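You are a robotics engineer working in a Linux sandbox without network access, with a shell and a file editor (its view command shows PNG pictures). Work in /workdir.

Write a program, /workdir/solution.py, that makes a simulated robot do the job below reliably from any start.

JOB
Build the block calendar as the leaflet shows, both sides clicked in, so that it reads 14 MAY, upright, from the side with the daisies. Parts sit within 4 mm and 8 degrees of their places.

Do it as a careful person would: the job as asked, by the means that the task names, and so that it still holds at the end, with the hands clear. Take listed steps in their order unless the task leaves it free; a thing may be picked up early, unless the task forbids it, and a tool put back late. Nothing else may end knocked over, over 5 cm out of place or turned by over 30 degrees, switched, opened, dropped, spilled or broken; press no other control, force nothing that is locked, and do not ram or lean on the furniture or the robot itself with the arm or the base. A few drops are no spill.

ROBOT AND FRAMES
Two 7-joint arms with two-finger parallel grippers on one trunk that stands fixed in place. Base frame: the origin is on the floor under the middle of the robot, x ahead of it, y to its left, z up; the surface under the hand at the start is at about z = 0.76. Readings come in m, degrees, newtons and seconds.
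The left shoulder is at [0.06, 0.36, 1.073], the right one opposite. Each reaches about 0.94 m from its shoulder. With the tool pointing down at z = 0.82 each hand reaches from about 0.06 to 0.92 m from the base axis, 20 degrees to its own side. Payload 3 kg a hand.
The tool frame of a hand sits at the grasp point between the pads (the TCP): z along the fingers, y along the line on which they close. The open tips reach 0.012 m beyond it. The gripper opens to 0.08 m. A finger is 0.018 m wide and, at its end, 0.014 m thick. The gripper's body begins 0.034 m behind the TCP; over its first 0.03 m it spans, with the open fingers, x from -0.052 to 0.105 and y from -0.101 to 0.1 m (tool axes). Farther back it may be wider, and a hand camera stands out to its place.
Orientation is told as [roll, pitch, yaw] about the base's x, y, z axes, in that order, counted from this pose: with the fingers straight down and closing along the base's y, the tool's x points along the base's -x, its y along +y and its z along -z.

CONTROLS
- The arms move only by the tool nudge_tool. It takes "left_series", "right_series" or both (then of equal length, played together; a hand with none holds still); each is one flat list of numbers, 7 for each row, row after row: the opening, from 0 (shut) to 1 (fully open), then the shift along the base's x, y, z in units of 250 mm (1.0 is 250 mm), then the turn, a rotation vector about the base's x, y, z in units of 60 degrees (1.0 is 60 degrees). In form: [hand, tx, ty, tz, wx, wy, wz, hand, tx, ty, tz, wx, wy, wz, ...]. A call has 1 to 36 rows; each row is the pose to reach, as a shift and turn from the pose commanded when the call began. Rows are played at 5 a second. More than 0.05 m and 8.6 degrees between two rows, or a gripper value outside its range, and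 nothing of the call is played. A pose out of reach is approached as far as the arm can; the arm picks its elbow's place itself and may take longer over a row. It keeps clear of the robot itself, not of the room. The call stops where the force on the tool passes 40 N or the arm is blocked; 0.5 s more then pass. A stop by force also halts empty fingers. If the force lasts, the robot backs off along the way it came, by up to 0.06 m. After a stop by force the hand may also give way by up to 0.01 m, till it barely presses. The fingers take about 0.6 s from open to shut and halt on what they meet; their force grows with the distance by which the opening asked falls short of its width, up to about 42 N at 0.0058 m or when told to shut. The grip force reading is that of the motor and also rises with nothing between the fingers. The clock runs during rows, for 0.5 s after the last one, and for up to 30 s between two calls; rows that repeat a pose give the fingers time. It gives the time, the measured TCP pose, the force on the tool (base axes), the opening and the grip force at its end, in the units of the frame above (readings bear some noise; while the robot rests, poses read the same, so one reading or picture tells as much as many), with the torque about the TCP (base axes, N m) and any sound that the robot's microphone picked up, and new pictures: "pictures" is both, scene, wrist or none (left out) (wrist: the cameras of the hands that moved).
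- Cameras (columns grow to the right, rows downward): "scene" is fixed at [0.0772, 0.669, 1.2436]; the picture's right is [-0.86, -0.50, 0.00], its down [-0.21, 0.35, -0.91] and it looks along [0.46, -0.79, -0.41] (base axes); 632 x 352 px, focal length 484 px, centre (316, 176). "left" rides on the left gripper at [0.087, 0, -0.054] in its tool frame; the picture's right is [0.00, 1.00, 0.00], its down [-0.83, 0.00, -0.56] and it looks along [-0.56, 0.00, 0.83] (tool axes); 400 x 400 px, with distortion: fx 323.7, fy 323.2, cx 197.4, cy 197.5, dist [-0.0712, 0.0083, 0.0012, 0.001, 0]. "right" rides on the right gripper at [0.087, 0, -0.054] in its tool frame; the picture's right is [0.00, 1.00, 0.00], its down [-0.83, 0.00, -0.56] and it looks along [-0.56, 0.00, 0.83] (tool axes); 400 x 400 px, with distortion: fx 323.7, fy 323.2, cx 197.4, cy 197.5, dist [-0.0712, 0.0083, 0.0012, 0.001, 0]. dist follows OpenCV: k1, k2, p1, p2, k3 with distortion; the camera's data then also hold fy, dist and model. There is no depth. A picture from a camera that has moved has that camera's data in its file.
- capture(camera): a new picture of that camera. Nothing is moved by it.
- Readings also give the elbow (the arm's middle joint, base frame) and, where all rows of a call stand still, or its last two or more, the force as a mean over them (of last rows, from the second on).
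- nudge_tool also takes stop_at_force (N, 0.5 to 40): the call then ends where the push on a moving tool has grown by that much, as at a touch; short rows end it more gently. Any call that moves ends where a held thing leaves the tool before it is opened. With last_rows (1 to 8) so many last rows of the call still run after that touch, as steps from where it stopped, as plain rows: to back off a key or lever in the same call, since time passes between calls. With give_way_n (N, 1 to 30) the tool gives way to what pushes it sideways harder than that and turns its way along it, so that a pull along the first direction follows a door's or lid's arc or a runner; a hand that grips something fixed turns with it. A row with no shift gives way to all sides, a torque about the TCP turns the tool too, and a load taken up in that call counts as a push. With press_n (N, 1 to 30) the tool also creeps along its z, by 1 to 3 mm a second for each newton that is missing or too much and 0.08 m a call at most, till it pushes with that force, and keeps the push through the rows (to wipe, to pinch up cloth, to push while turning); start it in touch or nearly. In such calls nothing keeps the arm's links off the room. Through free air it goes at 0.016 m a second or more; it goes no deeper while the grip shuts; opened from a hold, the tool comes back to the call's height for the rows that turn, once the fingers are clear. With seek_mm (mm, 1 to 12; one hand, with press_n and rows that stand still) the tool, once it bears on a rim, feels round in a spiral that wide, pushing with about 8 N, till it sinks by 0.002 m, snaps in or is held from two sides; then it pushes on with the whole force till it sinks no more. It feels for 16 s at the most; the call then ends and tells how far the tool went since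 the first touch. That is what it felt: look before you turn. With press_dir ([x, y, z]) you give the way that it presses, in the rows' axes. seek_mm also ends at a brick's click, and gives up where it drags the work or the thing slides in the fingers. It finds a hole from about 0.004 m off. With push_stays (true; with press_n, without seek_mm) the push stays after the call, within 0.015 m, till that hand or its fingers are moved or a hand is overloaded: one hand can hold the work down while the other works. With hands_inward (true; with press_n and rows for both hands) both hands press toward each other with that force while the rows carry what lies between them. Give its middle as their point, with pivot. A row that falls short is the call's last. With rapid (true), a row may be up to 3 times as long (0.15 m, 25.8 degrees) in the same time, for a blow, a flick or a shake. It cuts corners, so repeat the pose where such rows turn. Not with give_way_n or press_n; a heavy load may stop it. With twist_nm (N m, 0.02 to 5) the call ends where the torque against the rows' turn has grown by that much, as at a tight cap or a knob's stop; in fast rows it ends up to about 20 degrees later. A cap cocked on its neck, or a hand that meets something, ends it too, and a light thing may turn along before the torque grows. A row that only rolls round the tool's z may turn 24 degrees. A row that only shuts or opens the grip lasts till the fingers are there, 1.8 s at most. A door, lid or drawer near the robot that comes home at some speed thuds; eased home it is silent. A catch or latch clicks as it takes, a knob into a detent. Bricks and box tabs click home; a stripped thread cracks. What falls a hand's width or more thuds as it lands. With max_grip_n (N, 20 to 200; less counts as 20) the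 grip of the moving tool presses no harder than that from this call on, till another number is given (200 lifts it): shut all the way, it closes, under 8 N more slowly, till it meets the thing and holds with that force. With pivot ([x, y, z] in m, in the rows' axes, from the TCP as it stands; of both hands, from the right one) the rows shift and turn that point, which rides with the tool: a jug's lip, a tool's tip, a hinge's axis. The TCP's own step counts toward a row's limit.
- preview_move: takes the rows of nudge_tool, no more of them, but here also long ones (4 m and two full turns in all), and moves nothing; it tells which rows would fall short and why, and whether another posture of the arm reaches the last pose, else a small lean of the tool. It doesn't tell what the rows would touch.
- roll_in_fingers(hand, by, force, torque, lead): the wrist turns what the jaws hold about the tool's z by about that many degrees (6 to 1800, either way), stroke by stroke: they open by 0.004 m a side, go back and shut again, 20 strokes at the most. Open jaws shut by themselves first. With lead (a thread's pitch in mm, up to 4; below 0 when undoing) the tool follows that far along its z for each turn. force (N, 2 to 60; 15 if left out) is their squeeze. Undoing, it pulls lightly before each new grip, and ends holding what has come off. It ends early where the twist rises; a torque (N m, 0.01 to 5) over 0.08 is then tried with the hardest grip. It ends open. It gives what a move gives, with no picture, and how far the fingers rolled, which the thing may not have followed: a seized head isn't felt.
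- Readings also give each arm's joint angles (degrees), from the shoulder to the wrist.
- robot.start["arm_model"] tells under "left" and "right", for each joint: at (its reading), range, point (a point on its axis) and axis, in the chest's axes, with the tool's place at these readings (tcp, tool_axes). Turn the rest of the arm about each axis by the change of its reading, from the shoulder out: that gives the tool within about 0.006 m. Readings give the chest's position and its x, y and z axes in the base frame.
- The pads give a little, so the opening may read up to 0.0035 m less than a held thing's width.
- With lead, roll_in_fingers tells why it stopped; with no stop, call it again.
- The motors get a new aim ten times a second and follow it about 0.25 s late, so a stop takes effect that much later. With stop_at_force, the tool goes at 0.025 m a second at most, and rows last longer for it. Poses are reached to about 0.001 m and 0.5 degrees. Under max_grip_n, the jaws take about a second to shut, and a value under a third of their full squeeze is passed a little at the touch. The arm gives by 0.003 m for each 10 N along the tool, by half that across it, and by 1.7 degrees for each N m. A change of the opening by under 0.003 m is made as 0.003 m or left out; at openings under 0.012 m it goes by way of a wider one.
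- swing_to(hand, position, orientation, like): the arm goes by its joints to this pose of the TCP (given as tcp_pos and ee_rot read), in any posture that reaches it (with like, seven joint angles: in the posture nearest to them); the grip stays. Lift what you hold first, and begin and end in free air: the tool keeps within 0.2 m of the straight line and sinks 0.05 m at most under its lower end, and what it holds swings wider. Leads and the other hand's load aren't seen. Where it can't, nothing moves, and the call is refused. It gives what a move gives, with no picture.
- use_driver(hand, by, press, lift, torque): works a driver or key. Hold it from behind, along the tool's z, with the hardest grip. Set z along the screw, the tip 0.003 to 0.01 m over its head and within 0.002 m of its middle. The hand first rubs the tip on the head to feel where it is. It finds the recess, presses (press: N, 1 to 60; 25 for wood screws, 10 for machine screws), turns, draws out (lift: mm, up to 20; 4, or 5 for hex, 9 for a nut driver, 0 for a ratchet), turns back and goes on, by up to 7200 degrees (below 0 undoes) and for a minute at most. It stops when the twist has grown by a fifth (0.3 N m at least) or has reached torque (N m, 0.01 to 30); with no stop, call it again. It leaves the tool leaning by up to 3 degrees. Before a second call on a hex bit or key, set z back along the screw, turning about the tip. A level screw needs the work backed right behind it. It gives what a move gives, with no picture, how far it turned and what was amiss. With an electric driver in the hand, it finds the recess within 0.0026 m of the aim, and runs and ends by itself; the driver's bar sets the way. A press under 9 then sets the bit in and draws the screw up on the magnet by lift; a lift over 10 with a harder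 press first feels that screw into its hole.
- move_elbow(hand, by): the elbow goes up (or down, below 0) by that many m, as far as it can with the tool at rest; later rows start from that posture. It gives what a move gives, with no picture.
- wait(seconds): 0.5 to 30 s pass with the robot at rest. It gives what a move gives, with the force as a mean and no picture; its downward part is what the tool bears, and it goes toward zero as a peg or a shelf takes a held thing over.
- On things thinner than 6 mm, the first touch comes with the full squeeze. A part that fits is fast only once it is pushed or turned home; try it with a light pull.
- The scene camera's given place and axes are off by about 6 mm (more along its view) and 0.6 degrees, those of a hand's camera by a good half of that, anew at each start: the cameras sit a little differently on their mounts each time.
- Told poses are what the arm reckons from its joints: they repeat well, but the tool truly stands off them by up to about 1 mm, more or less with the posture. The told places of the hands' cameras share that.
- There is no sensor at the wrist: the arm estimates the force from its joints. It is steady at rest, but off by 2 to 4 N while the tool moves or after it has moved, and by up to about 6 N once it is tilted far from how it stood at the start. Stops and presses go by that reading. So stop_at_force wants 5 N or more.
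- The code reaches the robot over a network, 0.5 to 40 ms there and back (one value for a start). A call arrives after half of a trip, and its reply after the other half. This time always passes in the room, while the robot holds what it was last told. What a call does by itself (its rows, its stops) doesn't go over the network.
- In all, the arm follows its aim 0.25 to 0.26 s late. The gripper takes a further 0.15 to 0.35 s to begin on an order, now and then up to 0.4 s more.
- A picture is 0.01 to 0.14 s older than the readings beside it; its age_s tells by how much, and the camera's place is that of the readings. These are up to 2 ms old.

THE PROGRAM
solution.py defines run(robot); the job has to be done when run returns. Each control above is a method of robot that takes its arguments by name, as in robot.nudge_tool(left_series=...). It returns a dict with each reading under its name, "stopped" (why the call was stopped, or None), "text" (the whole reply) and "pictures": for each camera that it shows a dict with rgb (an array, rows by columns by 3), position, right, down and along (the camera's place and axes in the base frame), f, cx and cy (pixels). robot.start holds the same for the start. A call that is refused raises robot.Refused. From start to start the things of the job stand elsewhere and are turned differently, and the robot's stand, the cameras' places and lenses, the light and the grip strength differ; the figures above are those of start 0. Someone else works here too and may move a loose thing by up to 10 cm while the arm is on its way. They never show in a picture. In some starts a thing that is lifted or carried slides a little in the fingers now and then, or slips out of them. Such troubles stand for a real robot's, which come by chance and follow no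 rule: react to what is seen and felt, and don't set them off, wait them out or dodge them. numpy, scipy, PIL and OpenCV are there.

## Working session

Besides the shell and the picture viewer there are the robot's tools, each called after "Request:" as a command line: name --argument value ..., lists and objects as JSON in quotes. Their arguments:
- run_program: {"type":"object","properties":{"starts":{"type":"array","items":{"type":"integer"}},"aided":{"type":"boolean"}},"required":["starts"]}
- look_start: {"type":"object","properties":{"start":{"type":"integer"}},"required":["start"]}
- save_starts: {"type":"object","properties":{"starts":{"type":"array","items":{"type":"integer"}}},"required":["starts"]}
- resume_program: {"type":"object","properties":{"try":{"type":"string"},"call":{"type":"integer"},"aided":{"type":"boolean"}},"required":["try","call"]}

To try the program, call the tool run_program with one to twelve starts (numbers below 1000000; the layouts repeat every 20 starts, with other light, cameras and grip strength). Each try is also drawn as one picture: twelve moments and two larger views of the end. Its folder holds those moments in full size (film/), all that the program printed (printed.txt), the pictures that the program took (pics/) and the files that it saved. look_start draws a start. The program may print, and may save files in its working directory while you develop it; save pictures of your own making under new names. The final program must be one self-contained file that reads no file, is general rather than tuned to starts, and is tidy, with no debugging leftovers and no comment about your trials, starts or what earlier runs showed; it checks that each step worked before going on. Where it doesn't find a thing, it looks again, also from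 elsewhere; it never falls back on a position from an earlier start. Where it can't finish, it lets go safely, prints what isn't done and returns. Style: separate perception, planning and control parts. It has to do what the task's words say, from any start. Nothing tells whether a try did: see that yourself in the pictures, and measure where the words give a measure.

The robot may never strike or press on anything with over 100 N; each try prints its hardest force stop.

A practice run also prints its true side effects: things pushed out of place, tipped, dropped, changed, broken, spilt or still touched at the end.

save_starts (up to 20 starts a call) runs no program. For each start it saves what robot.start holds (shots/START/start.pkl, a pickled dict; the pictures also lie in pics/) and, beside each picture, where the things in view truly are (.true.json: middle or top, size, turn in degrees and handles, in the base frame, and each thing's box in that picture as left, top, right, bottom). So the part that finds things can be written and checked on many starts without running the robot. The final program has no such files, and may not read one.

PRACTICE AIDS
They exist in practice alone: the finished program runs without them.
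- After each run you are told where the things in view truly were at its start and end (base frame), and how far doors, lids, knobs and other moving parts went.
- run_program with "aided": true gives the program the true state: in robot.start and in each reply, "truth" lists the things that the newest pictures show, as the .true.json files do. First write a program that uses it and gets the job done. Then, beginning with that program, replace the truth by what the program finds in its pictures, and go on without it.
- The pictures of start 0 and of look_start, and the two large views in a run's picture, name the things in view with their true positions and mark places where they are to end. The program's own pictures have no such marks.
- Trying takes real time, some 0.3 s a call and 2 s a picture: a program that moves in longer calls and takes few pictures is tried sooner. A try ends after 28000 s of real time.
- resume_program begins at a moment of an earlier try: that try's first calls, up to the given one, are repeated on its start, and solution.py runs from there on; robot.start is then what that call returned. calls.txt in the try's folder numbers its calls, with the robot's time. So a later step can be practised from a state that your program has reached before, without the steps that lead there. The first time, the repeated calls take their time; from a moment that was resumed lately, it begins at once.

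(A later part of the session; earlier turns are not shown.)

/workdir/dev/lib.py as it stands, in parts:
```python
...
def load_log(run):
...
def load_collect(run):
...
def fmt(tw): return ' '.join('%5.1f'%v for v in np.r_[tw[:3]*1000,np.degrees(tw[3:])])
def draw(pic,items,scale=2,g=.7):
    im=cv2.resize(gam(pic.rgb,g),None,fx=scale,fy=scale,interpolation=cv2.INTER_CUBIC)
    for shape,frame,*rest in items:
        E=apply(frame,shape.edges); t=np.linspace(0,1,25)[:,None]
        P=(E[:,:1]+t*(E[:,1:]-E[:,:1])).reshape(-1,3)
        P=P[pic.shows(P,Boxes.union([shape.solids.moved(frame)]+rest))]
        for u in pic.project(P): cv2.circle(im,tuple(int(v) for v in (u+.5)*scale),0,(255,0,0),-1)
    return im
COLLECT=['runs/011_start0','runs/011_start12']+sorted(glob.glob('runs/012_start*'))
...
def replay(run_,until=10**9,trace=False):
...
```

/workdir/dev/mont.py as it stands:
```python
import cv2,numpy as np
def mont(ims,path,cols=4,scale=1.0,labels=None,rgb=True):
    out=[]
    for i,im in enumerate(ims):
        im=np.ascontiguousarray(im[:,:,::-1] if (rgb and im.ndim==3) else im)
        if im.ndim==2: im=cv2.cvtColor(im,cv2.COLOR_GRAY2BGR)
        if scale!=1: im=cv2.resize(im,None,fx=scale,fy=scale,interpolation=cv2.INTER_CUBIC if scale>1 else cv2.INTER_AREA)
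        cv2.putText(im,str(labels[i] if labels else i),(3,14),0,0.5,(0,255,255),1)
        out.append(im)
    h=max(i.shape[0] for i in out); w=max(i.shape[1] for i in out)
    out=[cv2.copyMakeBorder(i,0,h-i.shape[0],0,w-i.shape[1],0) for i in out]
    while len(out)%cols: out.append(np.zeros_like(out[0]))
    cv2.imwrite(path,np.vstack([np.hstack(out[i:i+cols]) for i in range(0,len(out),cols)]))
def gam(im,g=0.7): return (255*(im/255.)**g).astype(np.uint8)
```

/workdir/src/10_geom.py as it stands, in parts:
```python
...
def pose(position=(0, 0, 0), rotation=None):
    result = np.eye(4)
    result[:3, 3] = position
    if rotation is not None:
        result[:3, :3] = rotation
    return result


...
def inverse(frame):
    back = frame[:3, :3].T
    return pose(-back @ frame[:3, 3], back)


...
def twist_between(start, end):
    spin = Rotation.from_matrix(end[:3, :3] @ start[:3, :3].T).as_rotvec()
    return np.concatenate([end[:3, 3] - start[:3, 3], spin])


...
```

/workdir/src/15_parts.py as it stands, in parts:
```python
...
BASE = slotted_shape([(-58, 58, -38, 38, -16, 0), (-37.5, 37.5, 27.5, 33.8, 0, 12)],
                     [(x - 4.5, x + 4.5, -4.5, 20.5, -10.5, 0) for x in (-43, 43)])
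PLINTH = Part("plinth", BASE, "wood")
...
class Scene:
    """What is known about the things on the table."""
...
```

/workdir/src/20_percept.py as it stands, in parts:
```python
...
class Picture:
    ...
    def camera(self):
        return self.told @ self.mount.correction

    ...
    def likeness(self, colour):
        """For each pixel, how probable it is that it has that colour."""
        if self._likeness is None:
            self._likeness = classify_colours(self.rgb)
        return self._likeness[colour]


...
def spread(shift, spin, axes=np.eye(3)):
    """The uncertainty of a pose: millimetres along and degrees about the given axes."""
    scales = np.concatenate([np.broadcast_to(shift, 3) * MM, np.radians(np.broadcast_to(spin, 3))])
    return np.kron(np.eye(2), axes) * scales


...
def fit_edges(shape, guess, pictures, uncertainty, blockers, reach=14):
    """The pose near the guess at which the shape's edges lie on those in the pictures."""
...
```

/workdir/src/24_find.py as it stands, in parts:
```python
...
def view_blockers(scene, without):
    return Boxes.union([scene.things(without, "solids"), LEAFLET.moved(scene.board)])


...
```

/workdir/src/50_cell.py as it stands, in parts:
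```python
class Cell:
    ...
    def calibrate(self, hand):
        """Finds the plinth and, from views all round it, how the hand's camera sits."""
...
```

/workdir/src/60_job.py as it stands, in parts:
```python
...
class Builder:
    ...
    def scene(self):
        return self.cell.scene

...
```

```bash
cd /workdir && cut -c1-170 runs/015_start19/trace.txt | head -150
```

```text
[9 12s] search plinth s0.98 c0.83 v1.00 n63 at [0.67  0.06  0.783]
[23 37s] calibrate True 0.3 3.7 3.1 0.0 0.1 -0.3
[29 51s] search plinth s0.98 c0.79 v1.00 n63 at [0.677 0.063 0.785]
[43 77s] calibrate True -0.7 -2.0 -0.3 0.3 -0.4 -0.1
[43 77s] track_calendar s0.97 c0.81 v2.10 n126 d -0.8 0.1 0.2 0.1 -0.0 -0.3
[43 77s] search roof s0.82 c0.91 v1.00 n113 at [0.568 0.01  0.771]
[43 77s] track roof s0.81 c0.91 v1.00 n112 d 0.0 -0.0 -0.2 -0.0 0.3 -0.0
[43 77s] search blue cube s0.96 c0.94 v1.00 n17 at [0.696 0.335 0.784]
[43 77s] track blue cube s0.92 c0.94 v1.00 n17 d -0.3 -0.0 0.2 0.3 0.7 0.3
[43 77s] search pink cube s0.92 c0.98 v1.00 n43 at [0.541 0.192 0.786]
[43 77s] track pink cube s0.92 c0.98 v1.00 n43 d 0.1 0.2 -0.7 -0.0 0.2 0.3
[43 77s] search yellow bar s0.93 c0.99 v1.00 n50 at [0.566 0.11  0.773]
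[43 77s] track yellow bar s0.91 c0.99 v1.00 n50 d 0.6 0.0 -0.9 0.8 0.2 -0.2
[43 77s] search orange bar s0.82 c0.90 v1.00 n13 at [ 0.701 -0.25   0.767]
[43 77s] track orange bar s0.78 c0.90 v1.00 n13 d 1.4 -0.3 -1.1 0.1 0.5 -0.1
[43 77s] search green bar s0.78 c1.00 v1.00 n40 at [ 0.637 -0.077  0.772]
[43 77s] track green bar s0.87 c1.00 v1.00 n40 d -0.4 -0.2 0.8 -1.7 -3.2 -0.2
[45 85s] track blue cube s1.00 c0.86 v0.91 n19 d -0.3 0.8 -2.2 0.5 0.0 0.0
[45 85s] track right side s1.00 c0.94 v0.87 n16 d 0.7 -0.4 0.1 0.0 -0.0 -0.0
[45 85s] sits right side False off -219.8 30.1 -2.3 -0.0 -0.1 0.3
[45 85s] TRANSFER right side left w8 [ 0.  0. 26.] [0.714 0.237 0.833] yaw 0 tilt 0 -> [0.683 0.017 0.835] yaw 180 tilt 0 True
[49 98s] search roof s0.54 c0.76 v0.66 n25 at [0.859 0.35  0.767]
[49 98s] track blue cube s1.00 c0.85 v0.61 n20 d 0.7 -0.3 2.1 -0.5 -0.2 -0.3
[49 98s] track right side s0.91 c0.87 v0.87 n20 d 0.7 -0.2 0.0 -0.0 0.0 -0.1
[52 104s] feel left False err -0.1 -0.3 0.2 0.1 -0.0 -0.1 F [-0.6, 0.7, -0.1] 
[54 106s] set_gap left 8.0 36N q [-15.  43.  28.  99. -27.  46.  27.]
[58 116s] track_load right side s1.00 c0.92 v0.95 n34 d(tool) 1.0 -0.1 -1.6 0.2 -0.2 -0.0
[58 116s] track_calendar s0.90 c0.74 v1.66 n99 d -0.2 0.1 0.5 0.0 0.0 0.3
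[58 116s] track roof s0.96 c0.59 v0.31 n11 d -2.4 -0.5 -0.2 0.0 0.1 -0.1
[58 116s] search roof s0.68 c0.69 v0.71 n54 at [0.691 0.062 0.796]
[58 116s] track yellow bar s1.00 c0.99 v0.95 n17 d -2.4 1.5 -0.4 0.0 0.0 -0.1
[58 116s] search orange bar s0.82 c0.51 v1.00 n39 at [0.708 0.056 0.8  ]
[58 116s] track orange bar s0.80 c0.52 v1.00 n40 d 0.3 0.3 0.8 0.5 0.4 -0.2
[58 116s] track green bar s1.00 c0.98 v0.81 n20 d -1.0 -1.1 -0.7 2.9 5.1 0.6
[59 119s] _call left stopped in row 11 (left hand): the force on the tool changed by as much as was asked; the commanded pose now l | 1.1 0.3 10.1 0.2 0.1 0.1 q [-10.6, 6
[59 119s] feel left True err 1.1 0.3 10.1 0.2 0.1 0.1 F [-0.7, 1.0, 0.3] 
[60 137s] press (10,) {'seek': 3} z 0.8366 F [-4.7, -3.9, 8.6]  
[61 139s] press (20,) {} z 0.8362 F [-6.4, -2.5, 20.2]  
[62 141s] press (30,) {} z 0.8352 F [-7.5, -1.5, 29.5] snap 
[65 146s] _call left short | -1.2 2.9 -15.8 0.2 0.5 0.0 q [-10.9, 56.4, 53.8, 85.1, -48.8, 63.6, -126.8]
[68 149s] track_calendar s0.99 c0.62 v1.01 n61 d -0.4 2.7 0.1 -0.0 -0.0 0.5
[68 149s] track roof s0.96 c0.72 v0.96 n44 d -1.4 -0.3 0.2 0.0 0.2 0.2
[68 149s] track yellow bar s0.90 c0.99 v0.93 n14 d 0.2 -0.1 -0.1 -0.0 0.0 0.4
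[68 149s] track orange bar s0.76 c0.43 v0.90 n36 d -0.9 0.2 -0.5 0.2 -1.7 0.3
[68 149s] search orange bar s0.74 c0.52 v1.00 n40 at [0.707 0.062 0.801]
[68 149s] track green bar s1.00 c0.98 v0.82 n19 d 0.2 -0.2 -0.0 -0.0 0.0 0.1
[68 149s] track right side s0.96 c0.86 v0.87 n21 d -2.3 0.3 0.4 0.0 0.0 1.0
[68 149s] sits right side True off 0.3 -0.3 0.2 -0.1 -0.0 0.7
[68 149s] >> The right side is in its place.
[70 152s] track blue cube s1.00 c0.88 v1.00 n25 d -0.4 -0.3 2.1 -0.6 -0.0 -0.4
[70 152s] search pink cube s0.75 c0.95 v0.31 n6 at [0.539 0.191 0.784]
[70 152s] track left side s0.93 c0.85 v0.87 n19 d 0.2 0.0 0.2 0.0 -0.1 0.4
[70 152s] sits left side False off -176.9 33.0 -3.0 0.0 -0.1 -0.1
[72 155s] track_calendar s0.94 c0.65 v1.15 n69 d 0.1 -0.0 -0.2 0.1 -0.1 0.0
[72 155s] track roof s0.99 c0.74 v0.76 n38 d 0.3 0.2 -0.3 -0.0 0.0 0.1
[72 155s] track yellow bar s0.98 c0.98 v1.00 n18 d 0.4 -0.6 0.0 -0.0 0.0 -0.1
[72 155s] track orange bar s0.96 c0.49 v0.96 n27 d 3.2 3.3 -2.8 1.1 -3.1 -0.2
[72 155s] track green bar s1.00 c0.99 v0.59 n13 d 0.4 0.1 -0.0 -0.0 -0.0 0.1
[72 155s] TRANSFER orange bar left w76 [ 0. -7. 10.] [0.717 0.06  0.808] yaw 1 tilt 19 -> [ 0.557 -0.17   0.781] yaw 180 tilt 22 False
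[75 164s] track_calendar s0.96 c0.84 v1.59 n96 d 0.7 -0.5 0.4 -0.0 0.3 0.0
[75 164s] search roof s0.35 c0.70 v0.74 n47 at [0.642 0.092 0.787]
[75 164s] track orange bar s0.63 c0.29 v0.85 n31 d -5.3 -0.8 2.9 -1.1 2.9 0.3
[75 164s] search orange bar s0.46 c0.50 v1.00 n23 at [0.693 0.068 0.788]
[75 164s] >> Trying again: the orange bar isn't where it was.
[77 168s] search roof s0.72 c0.86 v1.00 n38 at [0.859 0.384 0.765]
[77 168s] track roof s0.64 c0.87 v1.00 n36 d 2.3 2.8 -0.4 0.7 -2.2 6.9
[77 168s] track blue cube s0.89 c0.91 v1.00 n32 d 1.5 -0.2 0.1 0.0 -0.0 0.8
[77 168s] search orange bar s0.80 c0.47 v0.90 n21 at [0.824 0.381 0.767]
[77 168s] track left side s0.86 c0.88 v0.87 n25 d 1.1 -0.3 0.1 0.0 0.2 -0.5
[77 168s] sits left side False off -177.1 33.4 -3.3 0.1 -0.1 -0.6
[79 173s] track_calendar s0.92 c0.68 v1.10 n66 d -0.6 0.1 -0.5 -0.0 -0.1 -0.2
[79 173s] track orange bar s0.85 c0.42 v1.00 n20 d -1.5 1.7 2.4 -1.1 2.9 0.0
[79 173s] search orange bar s0.85 c0.42 v1.00 n20 at [0.709 0.061 0.8  ]
[79 173s] TRANSFER orange bar right w12 [0. 0. 8.] [0.709 0.061 0.809] yaw 90 tilt 0 -> [ 0.563 -0.03   0.78 ] yaw 30 tilt 0 False
[82 185s] track_calendar s0.92 c0.68 v1.52 n91 d 0.7 0.0 -0.2 -0.3 -0.2 0.1
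[82 185s] search roof s0.41 c0.68 v0.64 n37 at [0.644 0.084 0.787]
[82 185s] track orange bar s0.78 c0.40 v1.00 n18 d -0.0 -3.6 -0.3 -0.0 -0.0 -0.7
[82 185s] search orange bar s0.52 c0.45 v0.95 n22 at [0.708 0.04  0.799]
[85 191s] feel right False err -0.3 0.6 -0.2 -0.1 -0.2 -0.3 F [1.2, -0.1, -0.7] 
[87 193s] set_gap right 0.0 24N q [ 15.  66.  31.  61. -32.  61. -44.]
[90 198s] >> Trying again: the fingers didn't close on the orange bar.
[94 205s] track blue cube s0.97 c0.90 v1.00 n25 d -1.0 -0.4 -0.4 -0.1 0.0 -0.2
[94 205s] track left side s1.00 c0.94 v0.87 n16 d -0.7 0.3 -0.2 -0.0 -0.1 0.1
[94 205s] sits left side False off -177.3 32.4 -1.8 -0.1 0.1 -0.5
[96 207s] track_calendar s0.97 c0.69 v1.15 n69 d -0.4 -0.1 -0.4 0.3 0.0 -0.0
[96 207s] search roof s0.99 c0.70 v0.96 n36 at [0.568 0.009 0.77 ]
[96 207s] track roof s0.99 c0.70 v0.96 n35 d 0.7 0.2 0.6 0.4 -0.3 -0.4
[96 207s] track pink cube s0.91 c0.87 v0.33 n5 d 0.8 -3.2 -0.4 0.1 0.1 -5.4
[96 207s] search pink cube s0.92 c0.87 v0.33 n5 at [0.542 0.189 0.784]
[96 207s] track yellow bar s0.92 c0.99 v1.00 n14 d 0.9 -0.4 -0.0 -0.0 0.0 -0.6
[96 207s] track orange bar s0.68 c0.32 v1.00 n26 d -0.1 2.1 -0.3 0.0 0.1 1.0
[96 207s] track green bar s1.00 c1.00 v1.00 n16 d 1.1 -0.0 -0.0 -0.0 0.0 -0.4
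[98 211s] track_calendar s0.92 c0.66 v1.36 n82 d 0.2 0.2 0.2 -0.2 0.0 0.0
[98 211s] track roof s0.98 c0.80 v0.44 n18 d 0.5 0.4 -0.0 0.0 -0.0 0.1
[98 211s] track pink cube s0.98 c0.97 v1.00 n14 d 0.0 0.2 -0.3 0.1 0.1 0.3
[98 211s] track yellow bar s0.81 c0.99 v1.00 n14 d 1.1 -0.4 -0.0 0.0 -0.0 0.0
[98 211s] track orange bar s0.61 c0.47 v1.00 n26 d 2.0 0.9 -0.1 0.1 0.0 1.5
[98 211s] search orange bar s0.51 c0.46 v1.00 n28 at [0.71  0.044 0.799]
[100 214s] track_calendar s0.89 c0.73 v1.22 n73 d 0.1 0.2 -0.1 -0.0 0.0 0.0
[100 214s] search roof s0.59 c0.88 v0.98 n12 at [0.832 0.461 0.764]
[100 214s] track blue cube s1.00 c0.89 v0.47 n6 d 0.7 0.1 0.2 2.1 -0.8 3.0
[100 214s] track yellow bar s0.80 c1.00 v0.42 n7 d -0.0 -0.7 0.0 -0.0 -0.0 1.8
[100 214s] search yellow bar s0.42 c0.50 v0.51 n12 at [0.583 0.113 0.771]
[100 214s] track orange bar s0.28 c0.40 v0.40 n7 d -7.2 0.0 -0.3 0.0 0.0 2.6
[100 214s] search orange bar s0.93 c0.48 v1.00 n4 at [0.825 0.421 0.765]
[100 214s] track orange bar s0.93 c0.48 v1.00 n4 d -0.3 -0.6 0.2 0.1 -0.2 0.1
[104 227s] track orange bar s0.63 c0.50 v1.00 n27 d 2.7 1.0 -0.0 -0.0 -0.0 -0.4
[104 227s] search orange bar s0.75 c0.53 v1.00 n19 at [0.818 0.405 0.766]
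[104 227s] track orange bar s0.78 c0.52 v1.00 n19 d -2.6 -0.2 -0.1 -0.0 0.1 -4.5
[104 227s] >> Trying again: there is no way to move the orange bar.
[106 232s] search roof s0.39 c0.66 v0.67 n23 at [0.508 0.365 0.765]
[106 232s] track blue cube s0.90 c0.84 v1.00 n32 d -0.8 0.4 0.2 0.2 0.0 0.2
[106 232s] track pink cube s0.83 c0.94 v0.68 n13 d -2.2 -0.5 0.1 -0.1 -0.0 2.1
[106 232s] track left side s1.00 c0.87 v0.87 n22 d 0.1 -0.2 2.1 0.2 0.2 0.1
[106 232s] sits left side False off -176.7 32.8 0.7 -0.2 0.3 -0.5
[106 232s] TRANSFER left side left w8 [ 0.  0. 26.] [0.714 0.283 0.835] yaw 0 tilt 0 -> [0.683 0.106 0.835] yaw 1 tilt 0 True
[109 239s] search roof s0.37 c0.83 v0.95 n36 at [0.849 0.355 0.764]
[109 239s] track blue cube s1.00 c0.95 v1.00 n26 d 1.5 -0.7 0.1 0.0 -0.1 -0.2
[109 239s] track orange bar s0.82 c0.47 v0.98 n18 d 0.7 0.3 0.8 -8.4 -2.8 2.1
[109 239s] search orange bar s0.79 c0.46 v0.85 n19 at [0.817 0.404 0.766]
[109 239s] track left side s0.90 c0.90 v0.87 n20 d 0.5 -0.4 -2.1 -0.2 -0.1 -0.1
[112 245s] feel left False err 0.4 -0.0 -0.1 0.2 0.0 0.1 F [-0.1, 1.0, 0.0] 
[114 247s] set_gap left 8.0 35N q [ -6.  38.  14. 101. -13.  42.  15.]
[117 253s] track_load left side s1.00 c0.90 v0.95 n34 d(tool) 1.1 -0.1 -2.1 0.1 0.2 -0.1
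[117 253s] track_calendar s0.91 c0.79 v1.33 n80 d -0.1 -0.4 0.5 0.2 -0.0 -0.1
[117 253s] search roof s0.38 c0.60 v0.74 n57 at [0.644 0.067 0.787]
[118 256s] _call left stopped in row 10 (left hand): the force on the tool changed by as much as was asked; the commanded pose now l | 0.5 -0.1 9.9 -0.0 0.1 -0.0 q [8.9, 
[118 256s] feel left True err 0.5 -0.1 9.9 -0.0 0.1 -0.0 F [-0.5, -2.0, -0.4] 
[119 259s] press (10,) {'seek': 3} z 0.8349 F [-1.0, 0.0, 0.8] snap stopped in row 3 (left hand): it sank and bears again, or is held from two sides; the comm
[126 268s] track_calendar s0.95 c0.81 v1.31 n79 d 0.9 -0.3 0.5 0.1 0.1 0.1
[126 268s] track yellow bar s0.76 c0.98 v0.58 n14 d -0.9 0.9 0.0 0.0 0.0 0.4
[126 268s] track left side s0.94 c0.94 v1.00 n16 d 0.9 0.7 0.6 -0.1 0.0 0.5
[126 268s] sits left side True off 0.4 0.0 0.0 -0.0 -0.2 0.3
[126 268s] >> The left side is in its place.
[128 272s] track_calendar s0.95 c0.42 v0.51 n30 d -0.3 0.5 -0.7 -0.0 0.0 -0.1
[128 272s] track roof s0.91 c0.93 v0.51 n42 d -0.3 1.2 0.2 0.0 0.0 0.0
[128 272s] search orange bar s0.78 c0.36 v1.00 n30 at [0.676 0.005 0.788]
[128 272s] track green bar s1.00 c1.00 v1.00 n19 d -0.2 1.1 0.1 0.0 0.0 -0.1
[128 272s] sits green bar False off 139.4 -61.5 -16.1 0.0 -0.0 -24.0
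[128 272s] TRANSFER green bar right w12 [-1.  0.  9.] [ 0.636 -0.078  0.781] yaw 66 tilt 8 -> [0.651 0.062 0.797] yaw 90 tilt 8 True
[131 282s] track_calendar s1.00 c0.47 v1.00 n50 d 0.3 0.4 -0.5 0.0 -0.0 0.2
[131 282s] track roof s0.95 c0.84 v0.47 n30 d 0.3 3.1 0.1 2.0 0.7 0.5
[131 282s] search orange bar s0.52 c0.50 v1.00 n11 at [0.662 0.039 0.788]
[131 282s] track green bar s0.77 c1.00 v1.00 n23 d 0.6 0.3 0.1 0.1 -0.0 0.5
[134 288s] feel right False err 0.1 0.1 -0.1 0.2 -0.1 0.0 F [1.5, -0.2, -1.5] 
[136 290s] set_gap right 11.5 35N q [  4.  42.  22. 109. -19.  26. -31.]
[139 297s] track_load green bar s0.91 c0.96 v0.95 n20 d(tool) 1.7 0.6 -1.1 0.1 0.7 0.3
[139 297s] track_calendar s0.89 c0.56 v1.89 n114 d -0.0 -1.0 0.4 -0.2 0.1 -0.2
[139 297s] track roof s0.93 c0.91 v0.37 n37 d 0.4 0.3 -0.0 0.1 -0.1 0.0
[139 297s] track pink cube s0.78 c0.95 v1.00 n24 d 0.7 -0.4 -0.2 0.0 -0.0 1.6
```

View /workdir/runs/015_start19/film.png

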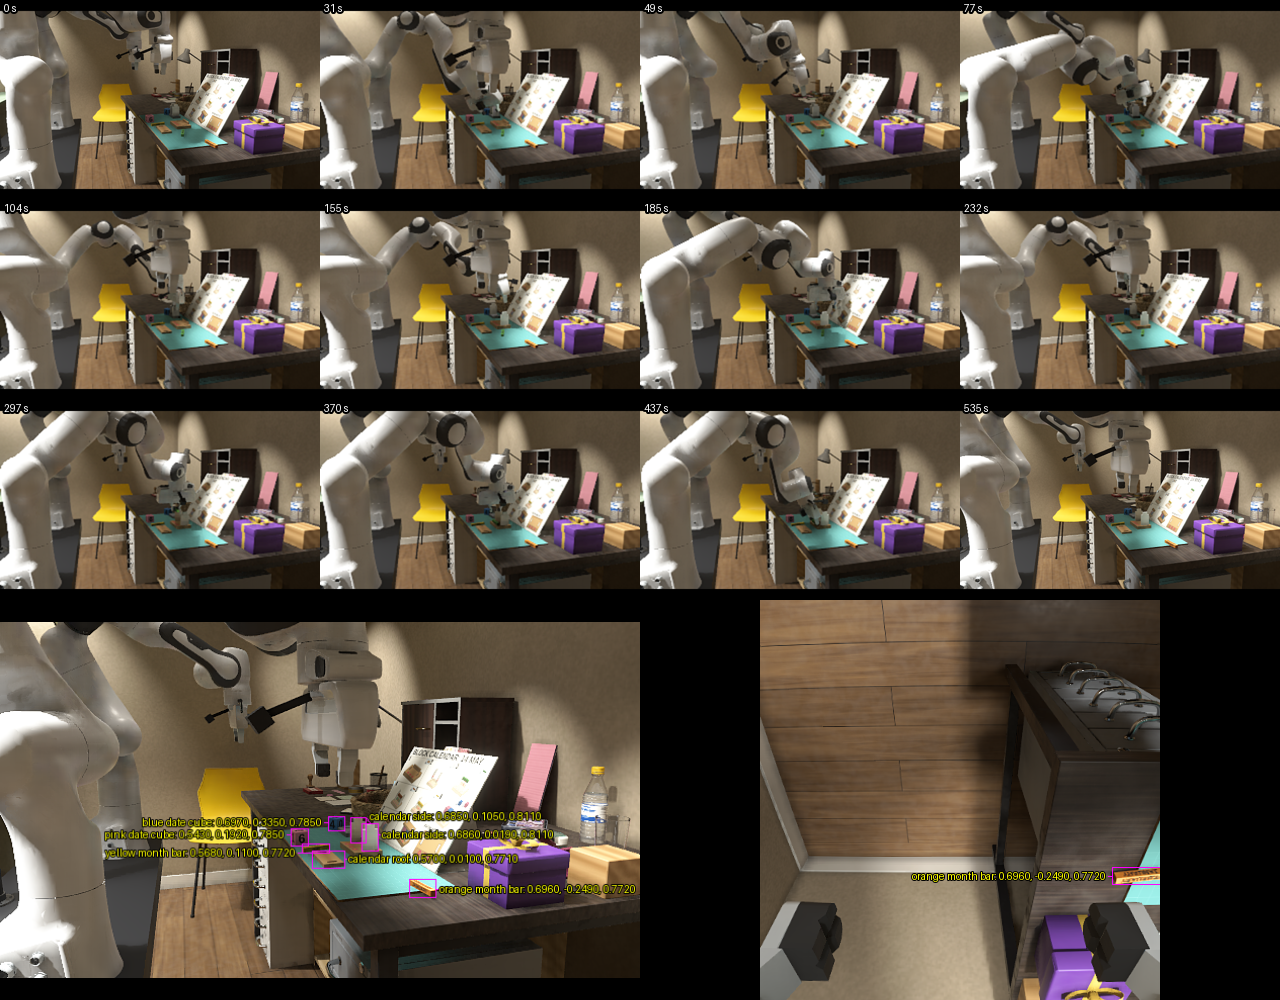

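```bash
cd /workdir && cut -c1-170 runs/015_start19/trace.txt | sed -n '150,400p' | grep -v "orange\|roof\|cube\|yellow" | head -90
```

```text
[140 303s] feel right False err -0.6 0.2 1.2 -0.1 -0.1 0.0 F [-1.2, -0.2, 3.4] 
[146 310s] track_calendar s0.86 c0.50 v2.21 n133 d 0.1 0.2 0.5 0.0 -0.0 0.1
[146 310s] track green bar s0.95 c0.99 v1.00 n23 d -0.0 2.5 0.8 0.0 0.0 0.8
[146 310s] sits green bar False off -2.5 -46.9 0.3 0.0 0.2 0.8
[146 310s] TRANSFER green bar right w12 [-1.  0.  9.] [0.651 0.064 0.798] yaw 91 tilt 8 -> [0.651 0.061 0.797] yaw 91 tilt 8 True
[148 314s] track_calendar s0.87 c0.54 v2.22 n133 d -0.1 -0.4 -0.2 0.1 0.0 -0.0
[148 314s] track green bar s0.96 c1.00 v1.00 n23 d -0.3 -2.2 2.4 -0.5 0.9 -0.5
[151 320s] feel right False err 0.2 -0.0 0.0 0.1 -0.0 0.1 F [0.7, 0.0, -0.8] 
[153 322s] set_gap right 11.5 35N q [ 13.  54.  27.  84. -21.  44. -47.]
[156 326s] track_load green bar s1.00 c0.97 v0.96 n17 d(tool) 0.9 0.6 5.0 0.1 5.0 0.2
[156 326s] track_calendar s0.84 c0.56 v1.92 n115 d 0.1 0.2 -0.2 -0.1 0.0 -0.1
[156 326s] >> Trying again: the hand has no room to set the green bar down.
[158 332s] track_load green bar s0.87 c0.99 v0.97 n17 d(tool) -0.4 -0.2 0.5 0.0 -0.4 -0.1
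[159 334s] feel right False err 0.6 0.1 1.0 -0.1 0.1 0.2 F [-1.0, 1.6, -0.3] 
[165 341s] track_calendar s0.82 c0.44 v1.00 n46 d -0.5 -0.2 -0.2 0.3 -0.1 0.0
[165 341s] track green bar s1.00 c1.00 v1.00 n22 d -1.3 1.7 0.2 0.1 0.0 0.5
[165 341s] sits green bar False off 149.9 -35.4 -15.7 -0.0 0.0 0.2
[165 341s] TRANSFER green bar right w12 [-1.  0.  9.] [ 0.663 -0.089  0.781] yaw 91 tilt 8 -> [0.651 0.061 0.797] yaw 90 tilt 8 True
[167 344s] track_calendar s0.83 c0.45 v1.00 n41 d 0.1 -0.0 0.0 -0.0 -0.0 -0.2
[167 344s] track green bar s0.87 c1.00 v1.00 n23 d 0.1 -0.1 -0.1 -0.0 0.0 0.1
[170 351s] feel right False err 0.0 0.1 -0.2 0.2 -0.1 -0.1 F [0.6, -0.9, -1.0] 
[172 353s] set_gap right 11.5 35N q [ -2.  47.  26. 102. -20.  34. -57.]
[175 360s] track_load green bar s0.95 c0.97 v0.95 n20 d(tool) 2.1 0.6 -1.3 0.1 0.7 0.3
[175 360s] track_calendar s0.87 c0.56 v1.89 n113 d 0.5 0.4 0.1 -0.2 0.1 0.2
[176 366s] _call right stopped in row 22 (right hand): the force on the tool changed by as much as was asked; the commanded pose now  | -0.3 0.1 1.5 -0.3 -0.2 -0.1 q [13.
[176 366s] feel right True err -0.3 0.1 1.5 -0.3 -0.2 -0.1 F [0.3, 0.8, -0.1] 
[182 372s] track_calendar s0.86 c0.53 v2.22 n133 d -0.2 -0.1 0.2 0.0 -0.1 0.0
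[182 372s] track green bar s0.88 c1.00 v1.00 n23 d -0.5 2.0 0.3 -0.0 -0.0 0.7
[182 372s] sits green bar False off -2.2 -46.8 0.1 0.0 0.1 0.6
[182 372s] TRANSFER green bar right w76 [ 0.  3. 10.] [0.648 0.064 0.798] yaw -179 tilt 22 -> [0.648 0.062 0.798] yaw -179 tilt 22 True
[184 381s] track_calendar s0.92 c0.79 v2.31 n139 d 0.1 -0.4 -0.2 0.1 -0.2 0.0
[184 381s] track green bar s0.90 c0.97 v1.00 n33 d -0.1 0.0 -0.3 -0.0 0.1 -0.2
[187 387s] feel right False err -0.1 -0.4 0.3 0.0 0.2 0.1 F [1.7, 1.1, -0.1] 
[189 389s] set_gap right 75.0 35N q [  16.   51.   24.   92.  -60.   33. -103.]
[192 393s] track_load green bar s0.96 c0.97 v1.00 n42 d(tool) -1.6 0.0 2.3 -0.1 -2.6 0.2
[192 393s] track_calendar s0.94 c0.76 v2.17 n130 d -0.1 -0.1 0.2 -0.0 0.1 0.0
[193 399s] feel right False err 0.3 0.3 -0.1 0.0 0.3 0.1 F [1.1, -0.5, 0.5] 
[199 405s] track_calendar s0.91 c0.77 v2.06 n124 d 0.1 0.1 -0.1 0.0 -0.1 -0.0
[199 405s] track green bar s0.96 c0.98 v1.00 n24 d 1.4 0.3 0.7 -0.2 12.3 -0.1
[199 405s] sits green bar False off -0.5 -44.7 0.8 -12.5 0.0 0.1
[199 405s] TRANSFER green bar right w76 [ 0.  8. 10.] [0.647 0.062 0.8  ] yaw -179 tilt 25 -> [0.643 0.062 0.798] yaw -179 tilt 37 True
[201 408s] track_calendar s0.92 c0.76 v2.07 n124 d 0.0 -0.0 -0.1 0.0 0.0 0.0
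[201 408s] track green bar s1.00 c0.98 v1.00 n27 d -0.1 0.1 0.6 -0.2 3.7 -0.1
[204 414s] feel right False err -0.3 -0.1 0.2 0.2 0.0 -0.0 F [0.0, 0.2, 1.1] 
[206 416s] set_gap right 74.7 35N q [  15.   50.   25.   93.  -59.   34. -103.]
[209 420s] track_load green bar s0.89 c0.99 v0.78 n48 d(tool) 4.8 0.0 0.4 0.0 3.9 -0.1
[209 420s] track_calendar s0.87 c0.79 v1.51 n91 d -0.5 -0.1 -0.3 -0.0 0.1 0.0
[210 426s] _call right stopped in row 22 (right hand): the force on the tool changed by as much as was asked; the commanded pose now  | 0.3 -0.4 5.1 -0.0 -0.1 -0.2 q [22.
[210 426s] feel right True err 0.3 -0.4 5.1 -0.0 -0.1 -0.2 F [1.6, -0.4, -0.3] 
[213 430s] track_load green bar s0.96 c0.99 v0.83 n48 d(tool) -0.4 0.1 0.8 -0.1 12.1 -0.0
[213 430s] track_calendar s0.90 c0.76 v1.62 n97 d 0.1 0.1 0.2 0.0 0.1 0.0
[214 437s] feel right False err 0.6 0.7 2.6 -0.1 -0.2 0.1 F [-0.1, -0.2, 2.4] 
[217 441s] track_load green bar s0.97 c0.98 v0.90 n47 d(tool) -0.7 0.1 0.6 0.1 1.1 -0.1
[217 441s] track_calendar s0.96 c0.75 v2.12 n127 d 0.3 -0.1 0.3 -0.0 -0.1 -0.0
[218 447s] feel right False err 1.1 0.3 1.7 0.0 0.0 -0.1 F [1.4, -0.8, 2.8] 
[224 453s] track_calendar s0.91 c0.78 v2.16 n130 d -0.2 0.4 -0.2 0.1 0.0 0.0
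[224 453s] track green bar s0.89 c0.98 v1.00 n33 d -2.8 0.6 -0.1 -0.0 0.0 -0.2
[224 453s] sits green bar False off -0.6 -47.7 0.1 -0.1 0.0 -0.3
[226 459s] track_calendar s0.76 c0.80 v0.77 n46 d 0.7 0.3 -0.4 -0.0 -0.0 0.0
[226 459s] track green bar s0.78 c0.99 v1.00 n34 d 0.7 0.4 -0.4 0.1 0.0 0.2
[229 464s] feel right False err 0.6 -0.3 -0.4 -0.0 -0.0 0.1 F [-0.3, 1.8, 0.5] 
[230 469s] feel right False err -0.1 -0.0 -0.5 -0.0 -0.0 0.1 F [0.2, -0.3, -0.7] 
[236 477s] track_calendar s0.87 c0.70 v2.42 n145 d 0.5 -0.2 0.8 -0.0 -0.1 0.1
[236 477s] track green bar s0.85 c0.99 v1.00 n25 d -0.3 -0.4 0.7 0.1 0.1 0.1
[236 477s] sits green bar True off 0.3 -0.8 -0.1 -0.2 0.1 0.0
[236 477s] >> The green bar is in its place.
```

```bash
cd /workdir && cat > /tmp/a.py <<'E'
exec(open('dev/lib.py').read())
start,calls=load_log('runs/015_start19')
for name,n,k,rep in calls:
    if n in (49,58,68,117,131,139,146,175,182):
        print(n,name,[(t['name'][:14],t['centre'],t.get('yaw'),t.get('tilt')) for t in rep['truth'] if any(w in t['name'] for w in('green','side','plinth'))], rep.get('left_tcp_pos'),rep.get('right_tcp_pos'))
print(rep.get('truth') or calls[138][3]['truth'][0])
ims=[gam(calls[n-1][3]['pictures'][h]['rgb'],.7) for n,h in((58,'left'),(117,'left'),(139,'right'))]
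cv2.imwrite('dev/a.png',np.hstack(ims)[:,:,::-1])
E
python3 /tmp/a.py
```

```text
49 capture [('green month ba', [0.638, -0.077, 0.772], -113.0, 0), ('calendar side', [0.715, 0.283, 0.809], -90.0, 0), ('calendar side', [0.715, 0.237, 0.809], -90.0, 0), ('calendar plint', [0.677, 0.06, 0.78], -90.0, 0)] None None
58 capture [('green month ba', [0.638, -0.077, 0.772], -113.0, 0), ('calendar side', [0.715, 0.283, 0.809], -90.0, 0), ('calendar side', [0.684, 0.017, 0.845], 90.0, 0), ('calendar plint', [0.677, 0.06, 0.78], -90.0, 0)] None None
68 capture [('green month ba', [0.638, -0.077, 0.772], -113.0, 0), ('calendar side', [0.715, 0.283, 0.809], -90.0, 0), ('calendar side', [0.685, 0.02, 0.811], 90.0, 0), ('calendar plint', [0.676, 0.062, 0.78], -90.0, 0)] None None
117 capture [('green month ba', [0.638, -0.077, 0.772], -113.0, 0), ('calendar side', [0.684, 0.106, 0.845], -89.0, 0), ('calendar side', [0.685, 0.02, 0.811], 90.0, 0), ('calendar plint', [0.676, 0.062, 0.78], -90.0, 0)] None None
131 capture [('green month ba', [0.638, -0.077, 0.772], -113.0, 0), ('calendar side', [0.685, 0.105, 0.811], -90.0, 0), ('calendar side', [0.685, 0.019, 0.811], 90.0, 0), ('calendar plint', [0.677, 0.062, 0.78], -90.0, 0)] None None
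139 capture [('green month ba', [0.651, 0.063, 0.855], -90.0, 0), ('calendar side', [0.685, 0.105, 0.811], -90.0, 0), ('calendar side', [0.685, 0.019, 0.811], 90.0, 0), ('calendar plint', [0.677, 0.062, 0.78], -90.0, 0)] None None
146 capture [('green month ba', [0.651, 0.064, 0.788], -89.0, 0), ('calendar side', [0.685, 0.105, 0.811], -90.0, 0), ('calendar side', [0.685, 0.019, 0.811], 90.0, 0), ('calendar plint', [0.677, 0.062, 0.78], -90.0, 0)] None None
175 capture [('green month ba', [0.65, 0.061, 0.855], -90.0, 0), ('calendar side', [0.685, 0.105, 0.811], -90.0, 0), ('calendar side', [0.685, 0.019, 0.811], 90.0, 0), ('calendar plint', [0.677, 0.062, 0.78], -90.0, 0)] None None
182 capture [('green month ba', [0.652, 0.064, 0.788], -89.0, 0), ('calendar side', [0.685, 0.105, 0.811], -90.0, 0), ('calendar side', [0.685, 0.019, 0.811], 90.0, 0), ('calendar plint', [0.677, 0.062, 0.78], -90.0, 0)] None None
[{'name': 'green month bar', 'centre': [0.699, 0.063, 0.788], 'size': [0.076, 0.012, 0.012], 'yaw': -89.0, 'tilt': 0, 'foot_top_z': [0.782, 0.794]}, {'name': 'orange month bar', 'centre': [0.696, -0.249, 0.772], 'size': [0.076, 0.012, 0.012], 'yaw': -83.0, 'tilt': 0, 'foot_top_z': [0.766, 0.778]}, {'name': 'yellow month bar', 'centre': [0.568, 0.11, 0.772], 'size': [0.076, 0.012, 0.012], 'yaw': 10.0, 'tilt': 0, 'foot_top_z': [0.766, 0.778]}, {'name': 'pink date cube', 'centre': [0.543, 0.192, 0.785], 'size': [0.038, 0.038, 0.038], 'yaw': -83.0, 'tilt': 0, 'foot_top_z': [0.766, 0.804]}, {'name': 'blue date cube', 'centre': [0.697, 0.335, 0.785], 'size': [0.038, 0.038, 0.038], 'yaw': -55.0, 'tilt': 0, 'foot_top_z': [0.766, 0.804]}, {'name': 'calendar roof', 'centre': [0.57, 0.01, 0.771], 'size': [0.116, 0.05, 0.01], 'yaw': -90.0, 'tilt': 0, 'foot_top_z': [0.766, 0.776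]}, {'name': 'calendar side', 'centre': [0.685, 0.105, 0.811], 'size': [0.008, 0.042, 0.078], 'yaw': -89.0, 'tilt': 0, 'foot_top_z': [0.772, 0.85]}, {'name': 'calendar side', 'centre': [0.686, 0.019, 0.811], 'size': [0.008, 0.042, 0.078], 'yaw': 90.0, 'tilt': 0, 'foot_top_z': [0.772, 0.85]}]
```

View /workdir/dev/a.png

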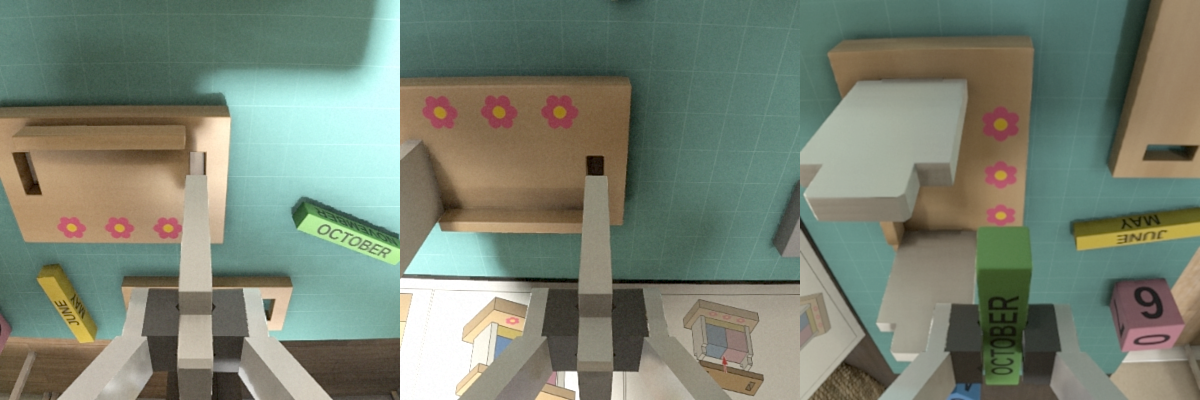

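```bash
cd /workdir && cat > /tmp/a.py <<'E'
exec(open('dev/lib.py').read())
cases=[]
_tl=track_load
def track_load(part,guess,pic,scene):
    import copy
    sc=Scene(scene.board); sc.poses=dict(scene.poses); sc.built=list(scene.built)
    cases.append((ROBOT.n,part,guess,pic,sc)); return _tl(part,guess,pic,scene)
replay('runs/015_start19',200)
for n,part,guess,pic,sc in cases:
    out=[]
    rgb=pic.rgb.copy(); pic.likeness('wood')
    for g in (1,1.6,2.2):
        pic.rgb=(rgb/150)**g*150
        r=_tl(part,guess,pic,sc); out.append(fmt(twist_between(inverse(pic.tool)@guess,inverse(pic.tool)@r.pose))+' s%.2f'%r.support)
    pic.rgb=rgb
    print(n,part.name[:7],' |'.join(out))
ims=[]
for n,part,guess,pic,sc in [cases[i] for i in (0,2)]:
    im=draw(pic,[(part.shape,guess)],4)[560:1600,600:1000]; ims.append(im)
cv2.imwrite('dev/a.png',np.hstack(ims)[:,:,::-1])
E
python3 /tmp/a.py | grep -v "^Trying\|^The"
```

```text
end at 200
58 right s   1.0  -0.1  -1.6   0.2  -0.2  -0.0 s1.00 |  0.9  -0.1  -1.4   0.1  -0.1  -0.1 s1.00 |  0.8  -0.1  -1.3   0.2   0.0  -0.0 s1.00
117 left si   1.1  -0.1  -2.1   0.1   0.2  -0.1 s1.00 |  1.0  -0.1  -2.0   0.1   0.2  -0.1 s1.00 |  0.9  -0.1  -1.9   0.1   0.2  -0.1 s1.00
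139 green b   1.7   0.6  -1.1   0.1   0.7   0.3 s0.91 |  1.8   0.6  -1.2   0.1   0.8   0.3 s0.91 |  1.9   0.6  -1.3   0.1   0.8   0.3 s0.95
156 green b   0.9   0.6   5.0   0.1   5.0   0.2 s1.00 |  1.1   0.6   4.8   0.1   5.0   0.3 s1.00 |  1.3   0.5   1.2   0.1   0.8   0.3 s0.85
158 green b  -0.4  -0.2   0.5   0.0  -0.4  -0.1 s0.87 | -0.3  -0.2   0.4   0.0  -0.4  -0.2 s0.87 | -0.2  -0.2   0.3   0.0  -0.4  -0.1 s0.86
175 green b   2.1   0.6  -1.3   0.1   0.7   0.3 s0.95 |  2.3   0.6  -1.5   0.1   0.8   0.3 s0.95 |  2.5   0.5  -1.5   0.1   0.8   0.3 s0.95
192 green b  -1.6   0.0   2.3  -0.1  -2.6   0.2 s0.96 | -1.1   0.0   2.0  -0.1  -2.8   0.1 s0.96 | -0.6   0.0   1.7  -0.1  -3.1   0.1 s0.95
```

View /workdir/dev/a.png

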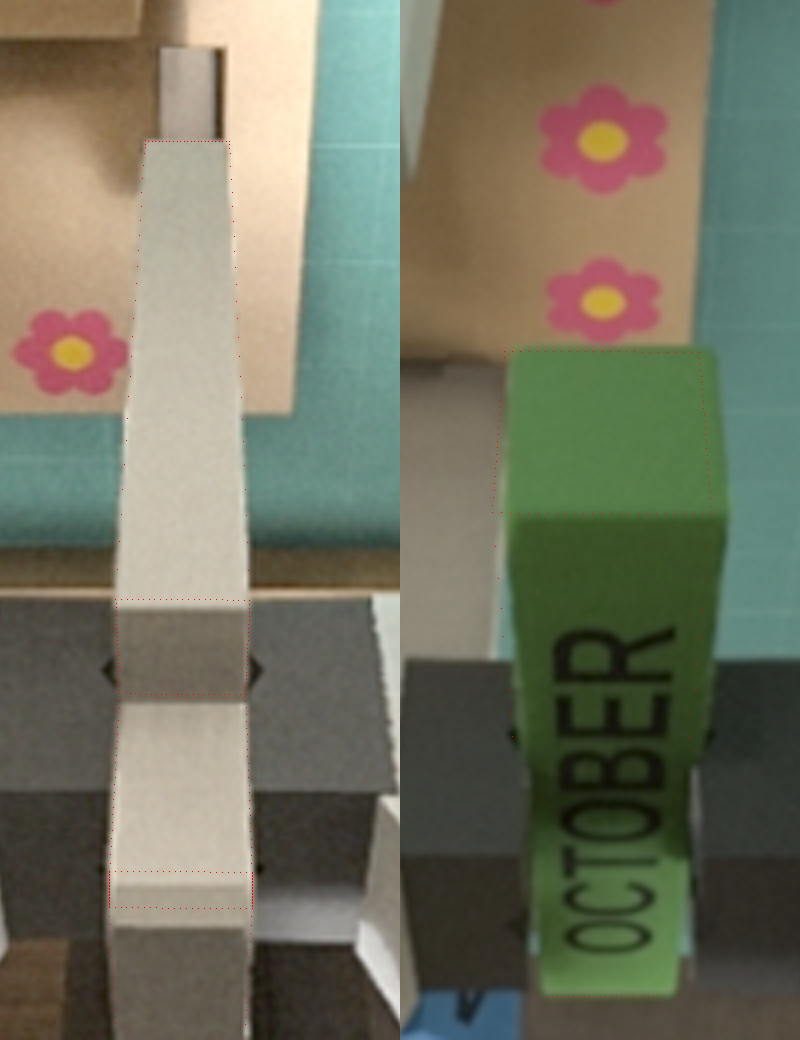

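```bash
cd /workdir && cat > /tmp/a.py <<'E'
exec(open('dev/lib.py').read())
start,calls=load_log('runs/015_start19')
for name,n,k,rep in calls:
    if n in (52,54,59,60,61,62,63,64,112,114,118,119,120): print(n,rep['left_tcp_pos'],rep['left_force'])
rows=[]
_tc=track_calendar
def track_calendar(pics,scene):
    r=_tc(pics,scene)
    if len(pics)==1 and r.length>45:
        p=pics[0]; f=fit_edges(BASE,r.pose,pics,spread(4,2),view_blockers(scene,[PLINTH]),6)
        way=r.pose[:3,3]-p.camera[:3,3]
        rows.append((ROBOT.n,'lr'[p.mount is BUILDER.cell.hands[1].mount],np.linalg.norm(way),(f.pose[2,3]-.782)*1000,(r.pose[2,3]-.782)*1000,f.length))
    return r
b=replay('runs/015_start19',240); print(b.scene.floor)
for r in sorted(rows,key=lambda r:r[1:3]): print('%d %s d%.3f free z %.1f tracked z %.1f n%.0f'%r)
E
python3 /tmp/a.py | grep -v "^Trying\|^The"
```

```text
52 [0.7145, 0.2364, 0.8334] [-0.6, 0.7, -0.1]
54 [0.7145, 0.2363, 0.8334] [-0.6, 0.6, -0.2]
59 [0.6831, 0.0175, 0.8436] [-0.7, 1.0, 0.3]
60 [0.6824, 0.0203, 0.8366] [-4.7, -3.9, 8.6]
61 [0.6833, 0.0199, 0.8362] [-6.4, -2.5, 20.2]
62 [0.6838, 0.0194, 0.8352] [-7.5, -1.5, 29.5]
63 [0.6846, 0.0197, 0.8351] [-2.3, -1.0, 0.3]
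64 [0.6846, 0.0197, 0.8351] [-2.3, -1.0, 0.3]
112 [0.7148, 0.2827, 0.8331] [-0.1, 1.0, 0.0]
114 [0.7148, 0.2828, 0.833] [-0.1, 0.8, 0.1]
118 [0.6844, 0.1055, 0.8429] [-0.5, -2.0, -0.4]
119 [0.684, 0.1043, 0.8349] [-1.0, 0.0, 0.8]
120 [0.6839, 0.1043, 0.8349] [-0.8, -0.2, 0.1]
end at 240
0.7655423791288425
75 l d0.163 free z 0.6 tracked z 0.6 n63
117 l d0.165 free z 0.2 tracked z 0.1 n73
58 l d0.171 free z 0.3 tracked z 0.3 n100
68 l d0.179 free z 0.7 tracked z 0.4 n61
79 l d0.206 free z 1.1 tracked z 0.1 n44
72 l d0.214 free z 0.5 tracked z 0.2 n51
126 l d0.221 free z 1.9 tracked z 0.6 n57
146 r d0.148 free z 0.1 tracked z 0.2 n51
182 r d0.149 free z -0.4 tracked z 0.0 n57
148 r d0.150 free z -0.3 tracked z -0.0 n57
156 r d0.155 free z 0.1 tracked z -0.2 n47
139 r d0.156 free z -0.6 tracked z -0.3 n52
175 r d0.156 free z -0.4 tracked z -0.2 n45
236 r d0.158 free z 0.2 tracked z 0.2 n69
224 r d0.160 free z 0.2 tracked z -0.2 n58
184 r d0.161 free z 0.7 tracked z -0.2 n71
199 r d0.165 free z 0.0 tracked z -0.2 n56
201 r d0.165 free z -0.1 tracked z -0.2 n57
217 r d0.166 free z 0.6 tracked z -0.0 n59
192 r d0.167 free z 0.0 tracked z -0.1 n58
82 r d0.168 free z -0.4 tracked z -0.1 n51
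213 r d0.172 free z 0.0 tracked z -0.3 n48
209 r d0.177 free z -2.2 tracked z -0.5 n43
226 r d0.180 free z -1.0 tracked z -0.6 n38
100 r d0.205 free z -0.7 tracked z -0.4 n46
96 r d0.223 free z -0.6 tracked z -0.5 n48
98 r d0.223 free z -0.7 tracked z -0.3 n55
131 r d0.260 free z -1.1 tracked z -0.6 n31
165 r d0.269 free z -1.0 tracked z -0.4 n24
```

```bash
cd /workdir && cat > /tmp/a.py <<'E'
exec(open('dev/lib.py').read())
from scipy.optimize import least_squares
for run_ in COLLECT:
    H,pics,sc,truth=load_collect(run_)
    for h in H:
        P=[p for t,hh,p in pics if hh==h]; C=[p for t,hh,p in pics if hh==h and 'calib' in t]
        pl=H[h].mount.calibrate(C,sc)
        if pl is None: print('fail'); continue
        rows=[]
        for p in P:
            f=fit_edges(BASE,pl,[p],spread(2,1),view_blockers(sc,[PLINTH]),6)
            if f.length>30 and f.support>.7:
                w=pl[:3,3]-p.camera[:3,3]; d=np.linalg.norm(w); rows.append((d,(f.pose[:3,3]-pl[:3,3])@w/d*1000))
        r=np.array(rows); k=np.polyfit(r[:,0],r[:,1],1)
        print(run_[-7:],h[0],'f %.1f'%P[0].lens[0,0],'along %.1f'%(H[h].mount.correction[2,3]*1000),'slope %.2f%%'%(k[0]/10),' '.join('%.2f:%.1f'%tuple(x) for x in sorted(rows)[::2]))
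E
python3 /tmp/a.py
```

```text
_start0 l f 323.7 along 4.9 slope 0.58% 0.16:-0.2 0.16:-0.3 0.16:0.0 0.20:0.5
_start0 r f 323.7 along 3.8 slope -0.05% 0.16:-0.4 0.16:0.3 0.16:0.4 0.20:0.2 0.47:-0.1
start12 l f 323.7 along -1.6 slope 0.03% 0.16:0.2 0.16:-0.0 0.16:-0.1 0.20:-0.3 0.49:0.1
start12 r f 323.7 along 1.8 slope 0.85% 0.16:0.1 0.16:0.0 0.16:-0.2 0.20:0.4
_start1 l f 323.7 along -12.5 slope 1.24% 0.17:0.5 0.17:-0.2 0.17:-0.0 0.21:0.5
_start1 r f 323.7 along 1.5 slope 0.29% 0.16:0.7 0.16:-0.4 0.16:0.2 0.20:-0.5
start11 l f 323.7 along 3.3 slope 0.86% 0.16:-0.1 0.16:-0.2 0.16:-0.0 0.20:0.3
start11 r f 323.7 along -1.4 slope -0.06% 0.16:0.2 0.16:-0.1 0.16:0.0 0.20:0.3
start13 l f 323.7 along -5.2 slope 0.96% 0.17:0.7 0.17:0.1 0.17:-0.3 0.21:0.5
start13 r f 323.7 along -5.9 slope 1.56% 0.17:0.5 0.17:-0.4 0.17:0.0 0.21:0.7
start18 l f 323.7 along 2.3 slope -0.03% 0.16:-0.4 0.16:-0.1 0.16:0.3 0.20:0.4
start18 r f 323.7 along 1.1 slope -0.59% 0.16:-0.0 0.16:-0.1 0.16:0.3 0.20:-0.8
_start2 l f 323.7 along 2.3 slope 0.85% 0.16:-0.0 0.16:-0.2 0.16:0.2 0.20:0.5
_start2 r f 323.7 along -2.8 slope 1.75% 0.16:0.5 0.16:-0.3 0.16:-0.3 0.20:0.7
_start3 l f 323.7 along -3.6 slope 0.10% 0.16:0.0 0.17:0.1 0.17:-0.1 0.19:0.4 0.49:0.3
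_start3 r f 323.7 along -3.2 slope -0.81% 0.16:-0.1 0.16:0.7 0.16:-0.4 0.20:0.2
_start5 l f 323.7 along -3.0 slope 0.58% 0.16:-0.2 0.16:0.0 0.17:-0.2 0.21:-0.0
_start5 r f 323.7 along 0.1 slope 0.43% 0.16:0.2 0.16:-0.1 0.16:0.1 0.20:0.2
_start8 l f 323.7 along 4.7 slope 1.04% 0.16:0.0 0.16:0.3 0.16:0.2 0.20:0.6
_start8 r f 323.7 along 1.3 slope 0.41% 0.16:-0.0 0.16:0.4 0.16:-0.5 0.20:0.7
```

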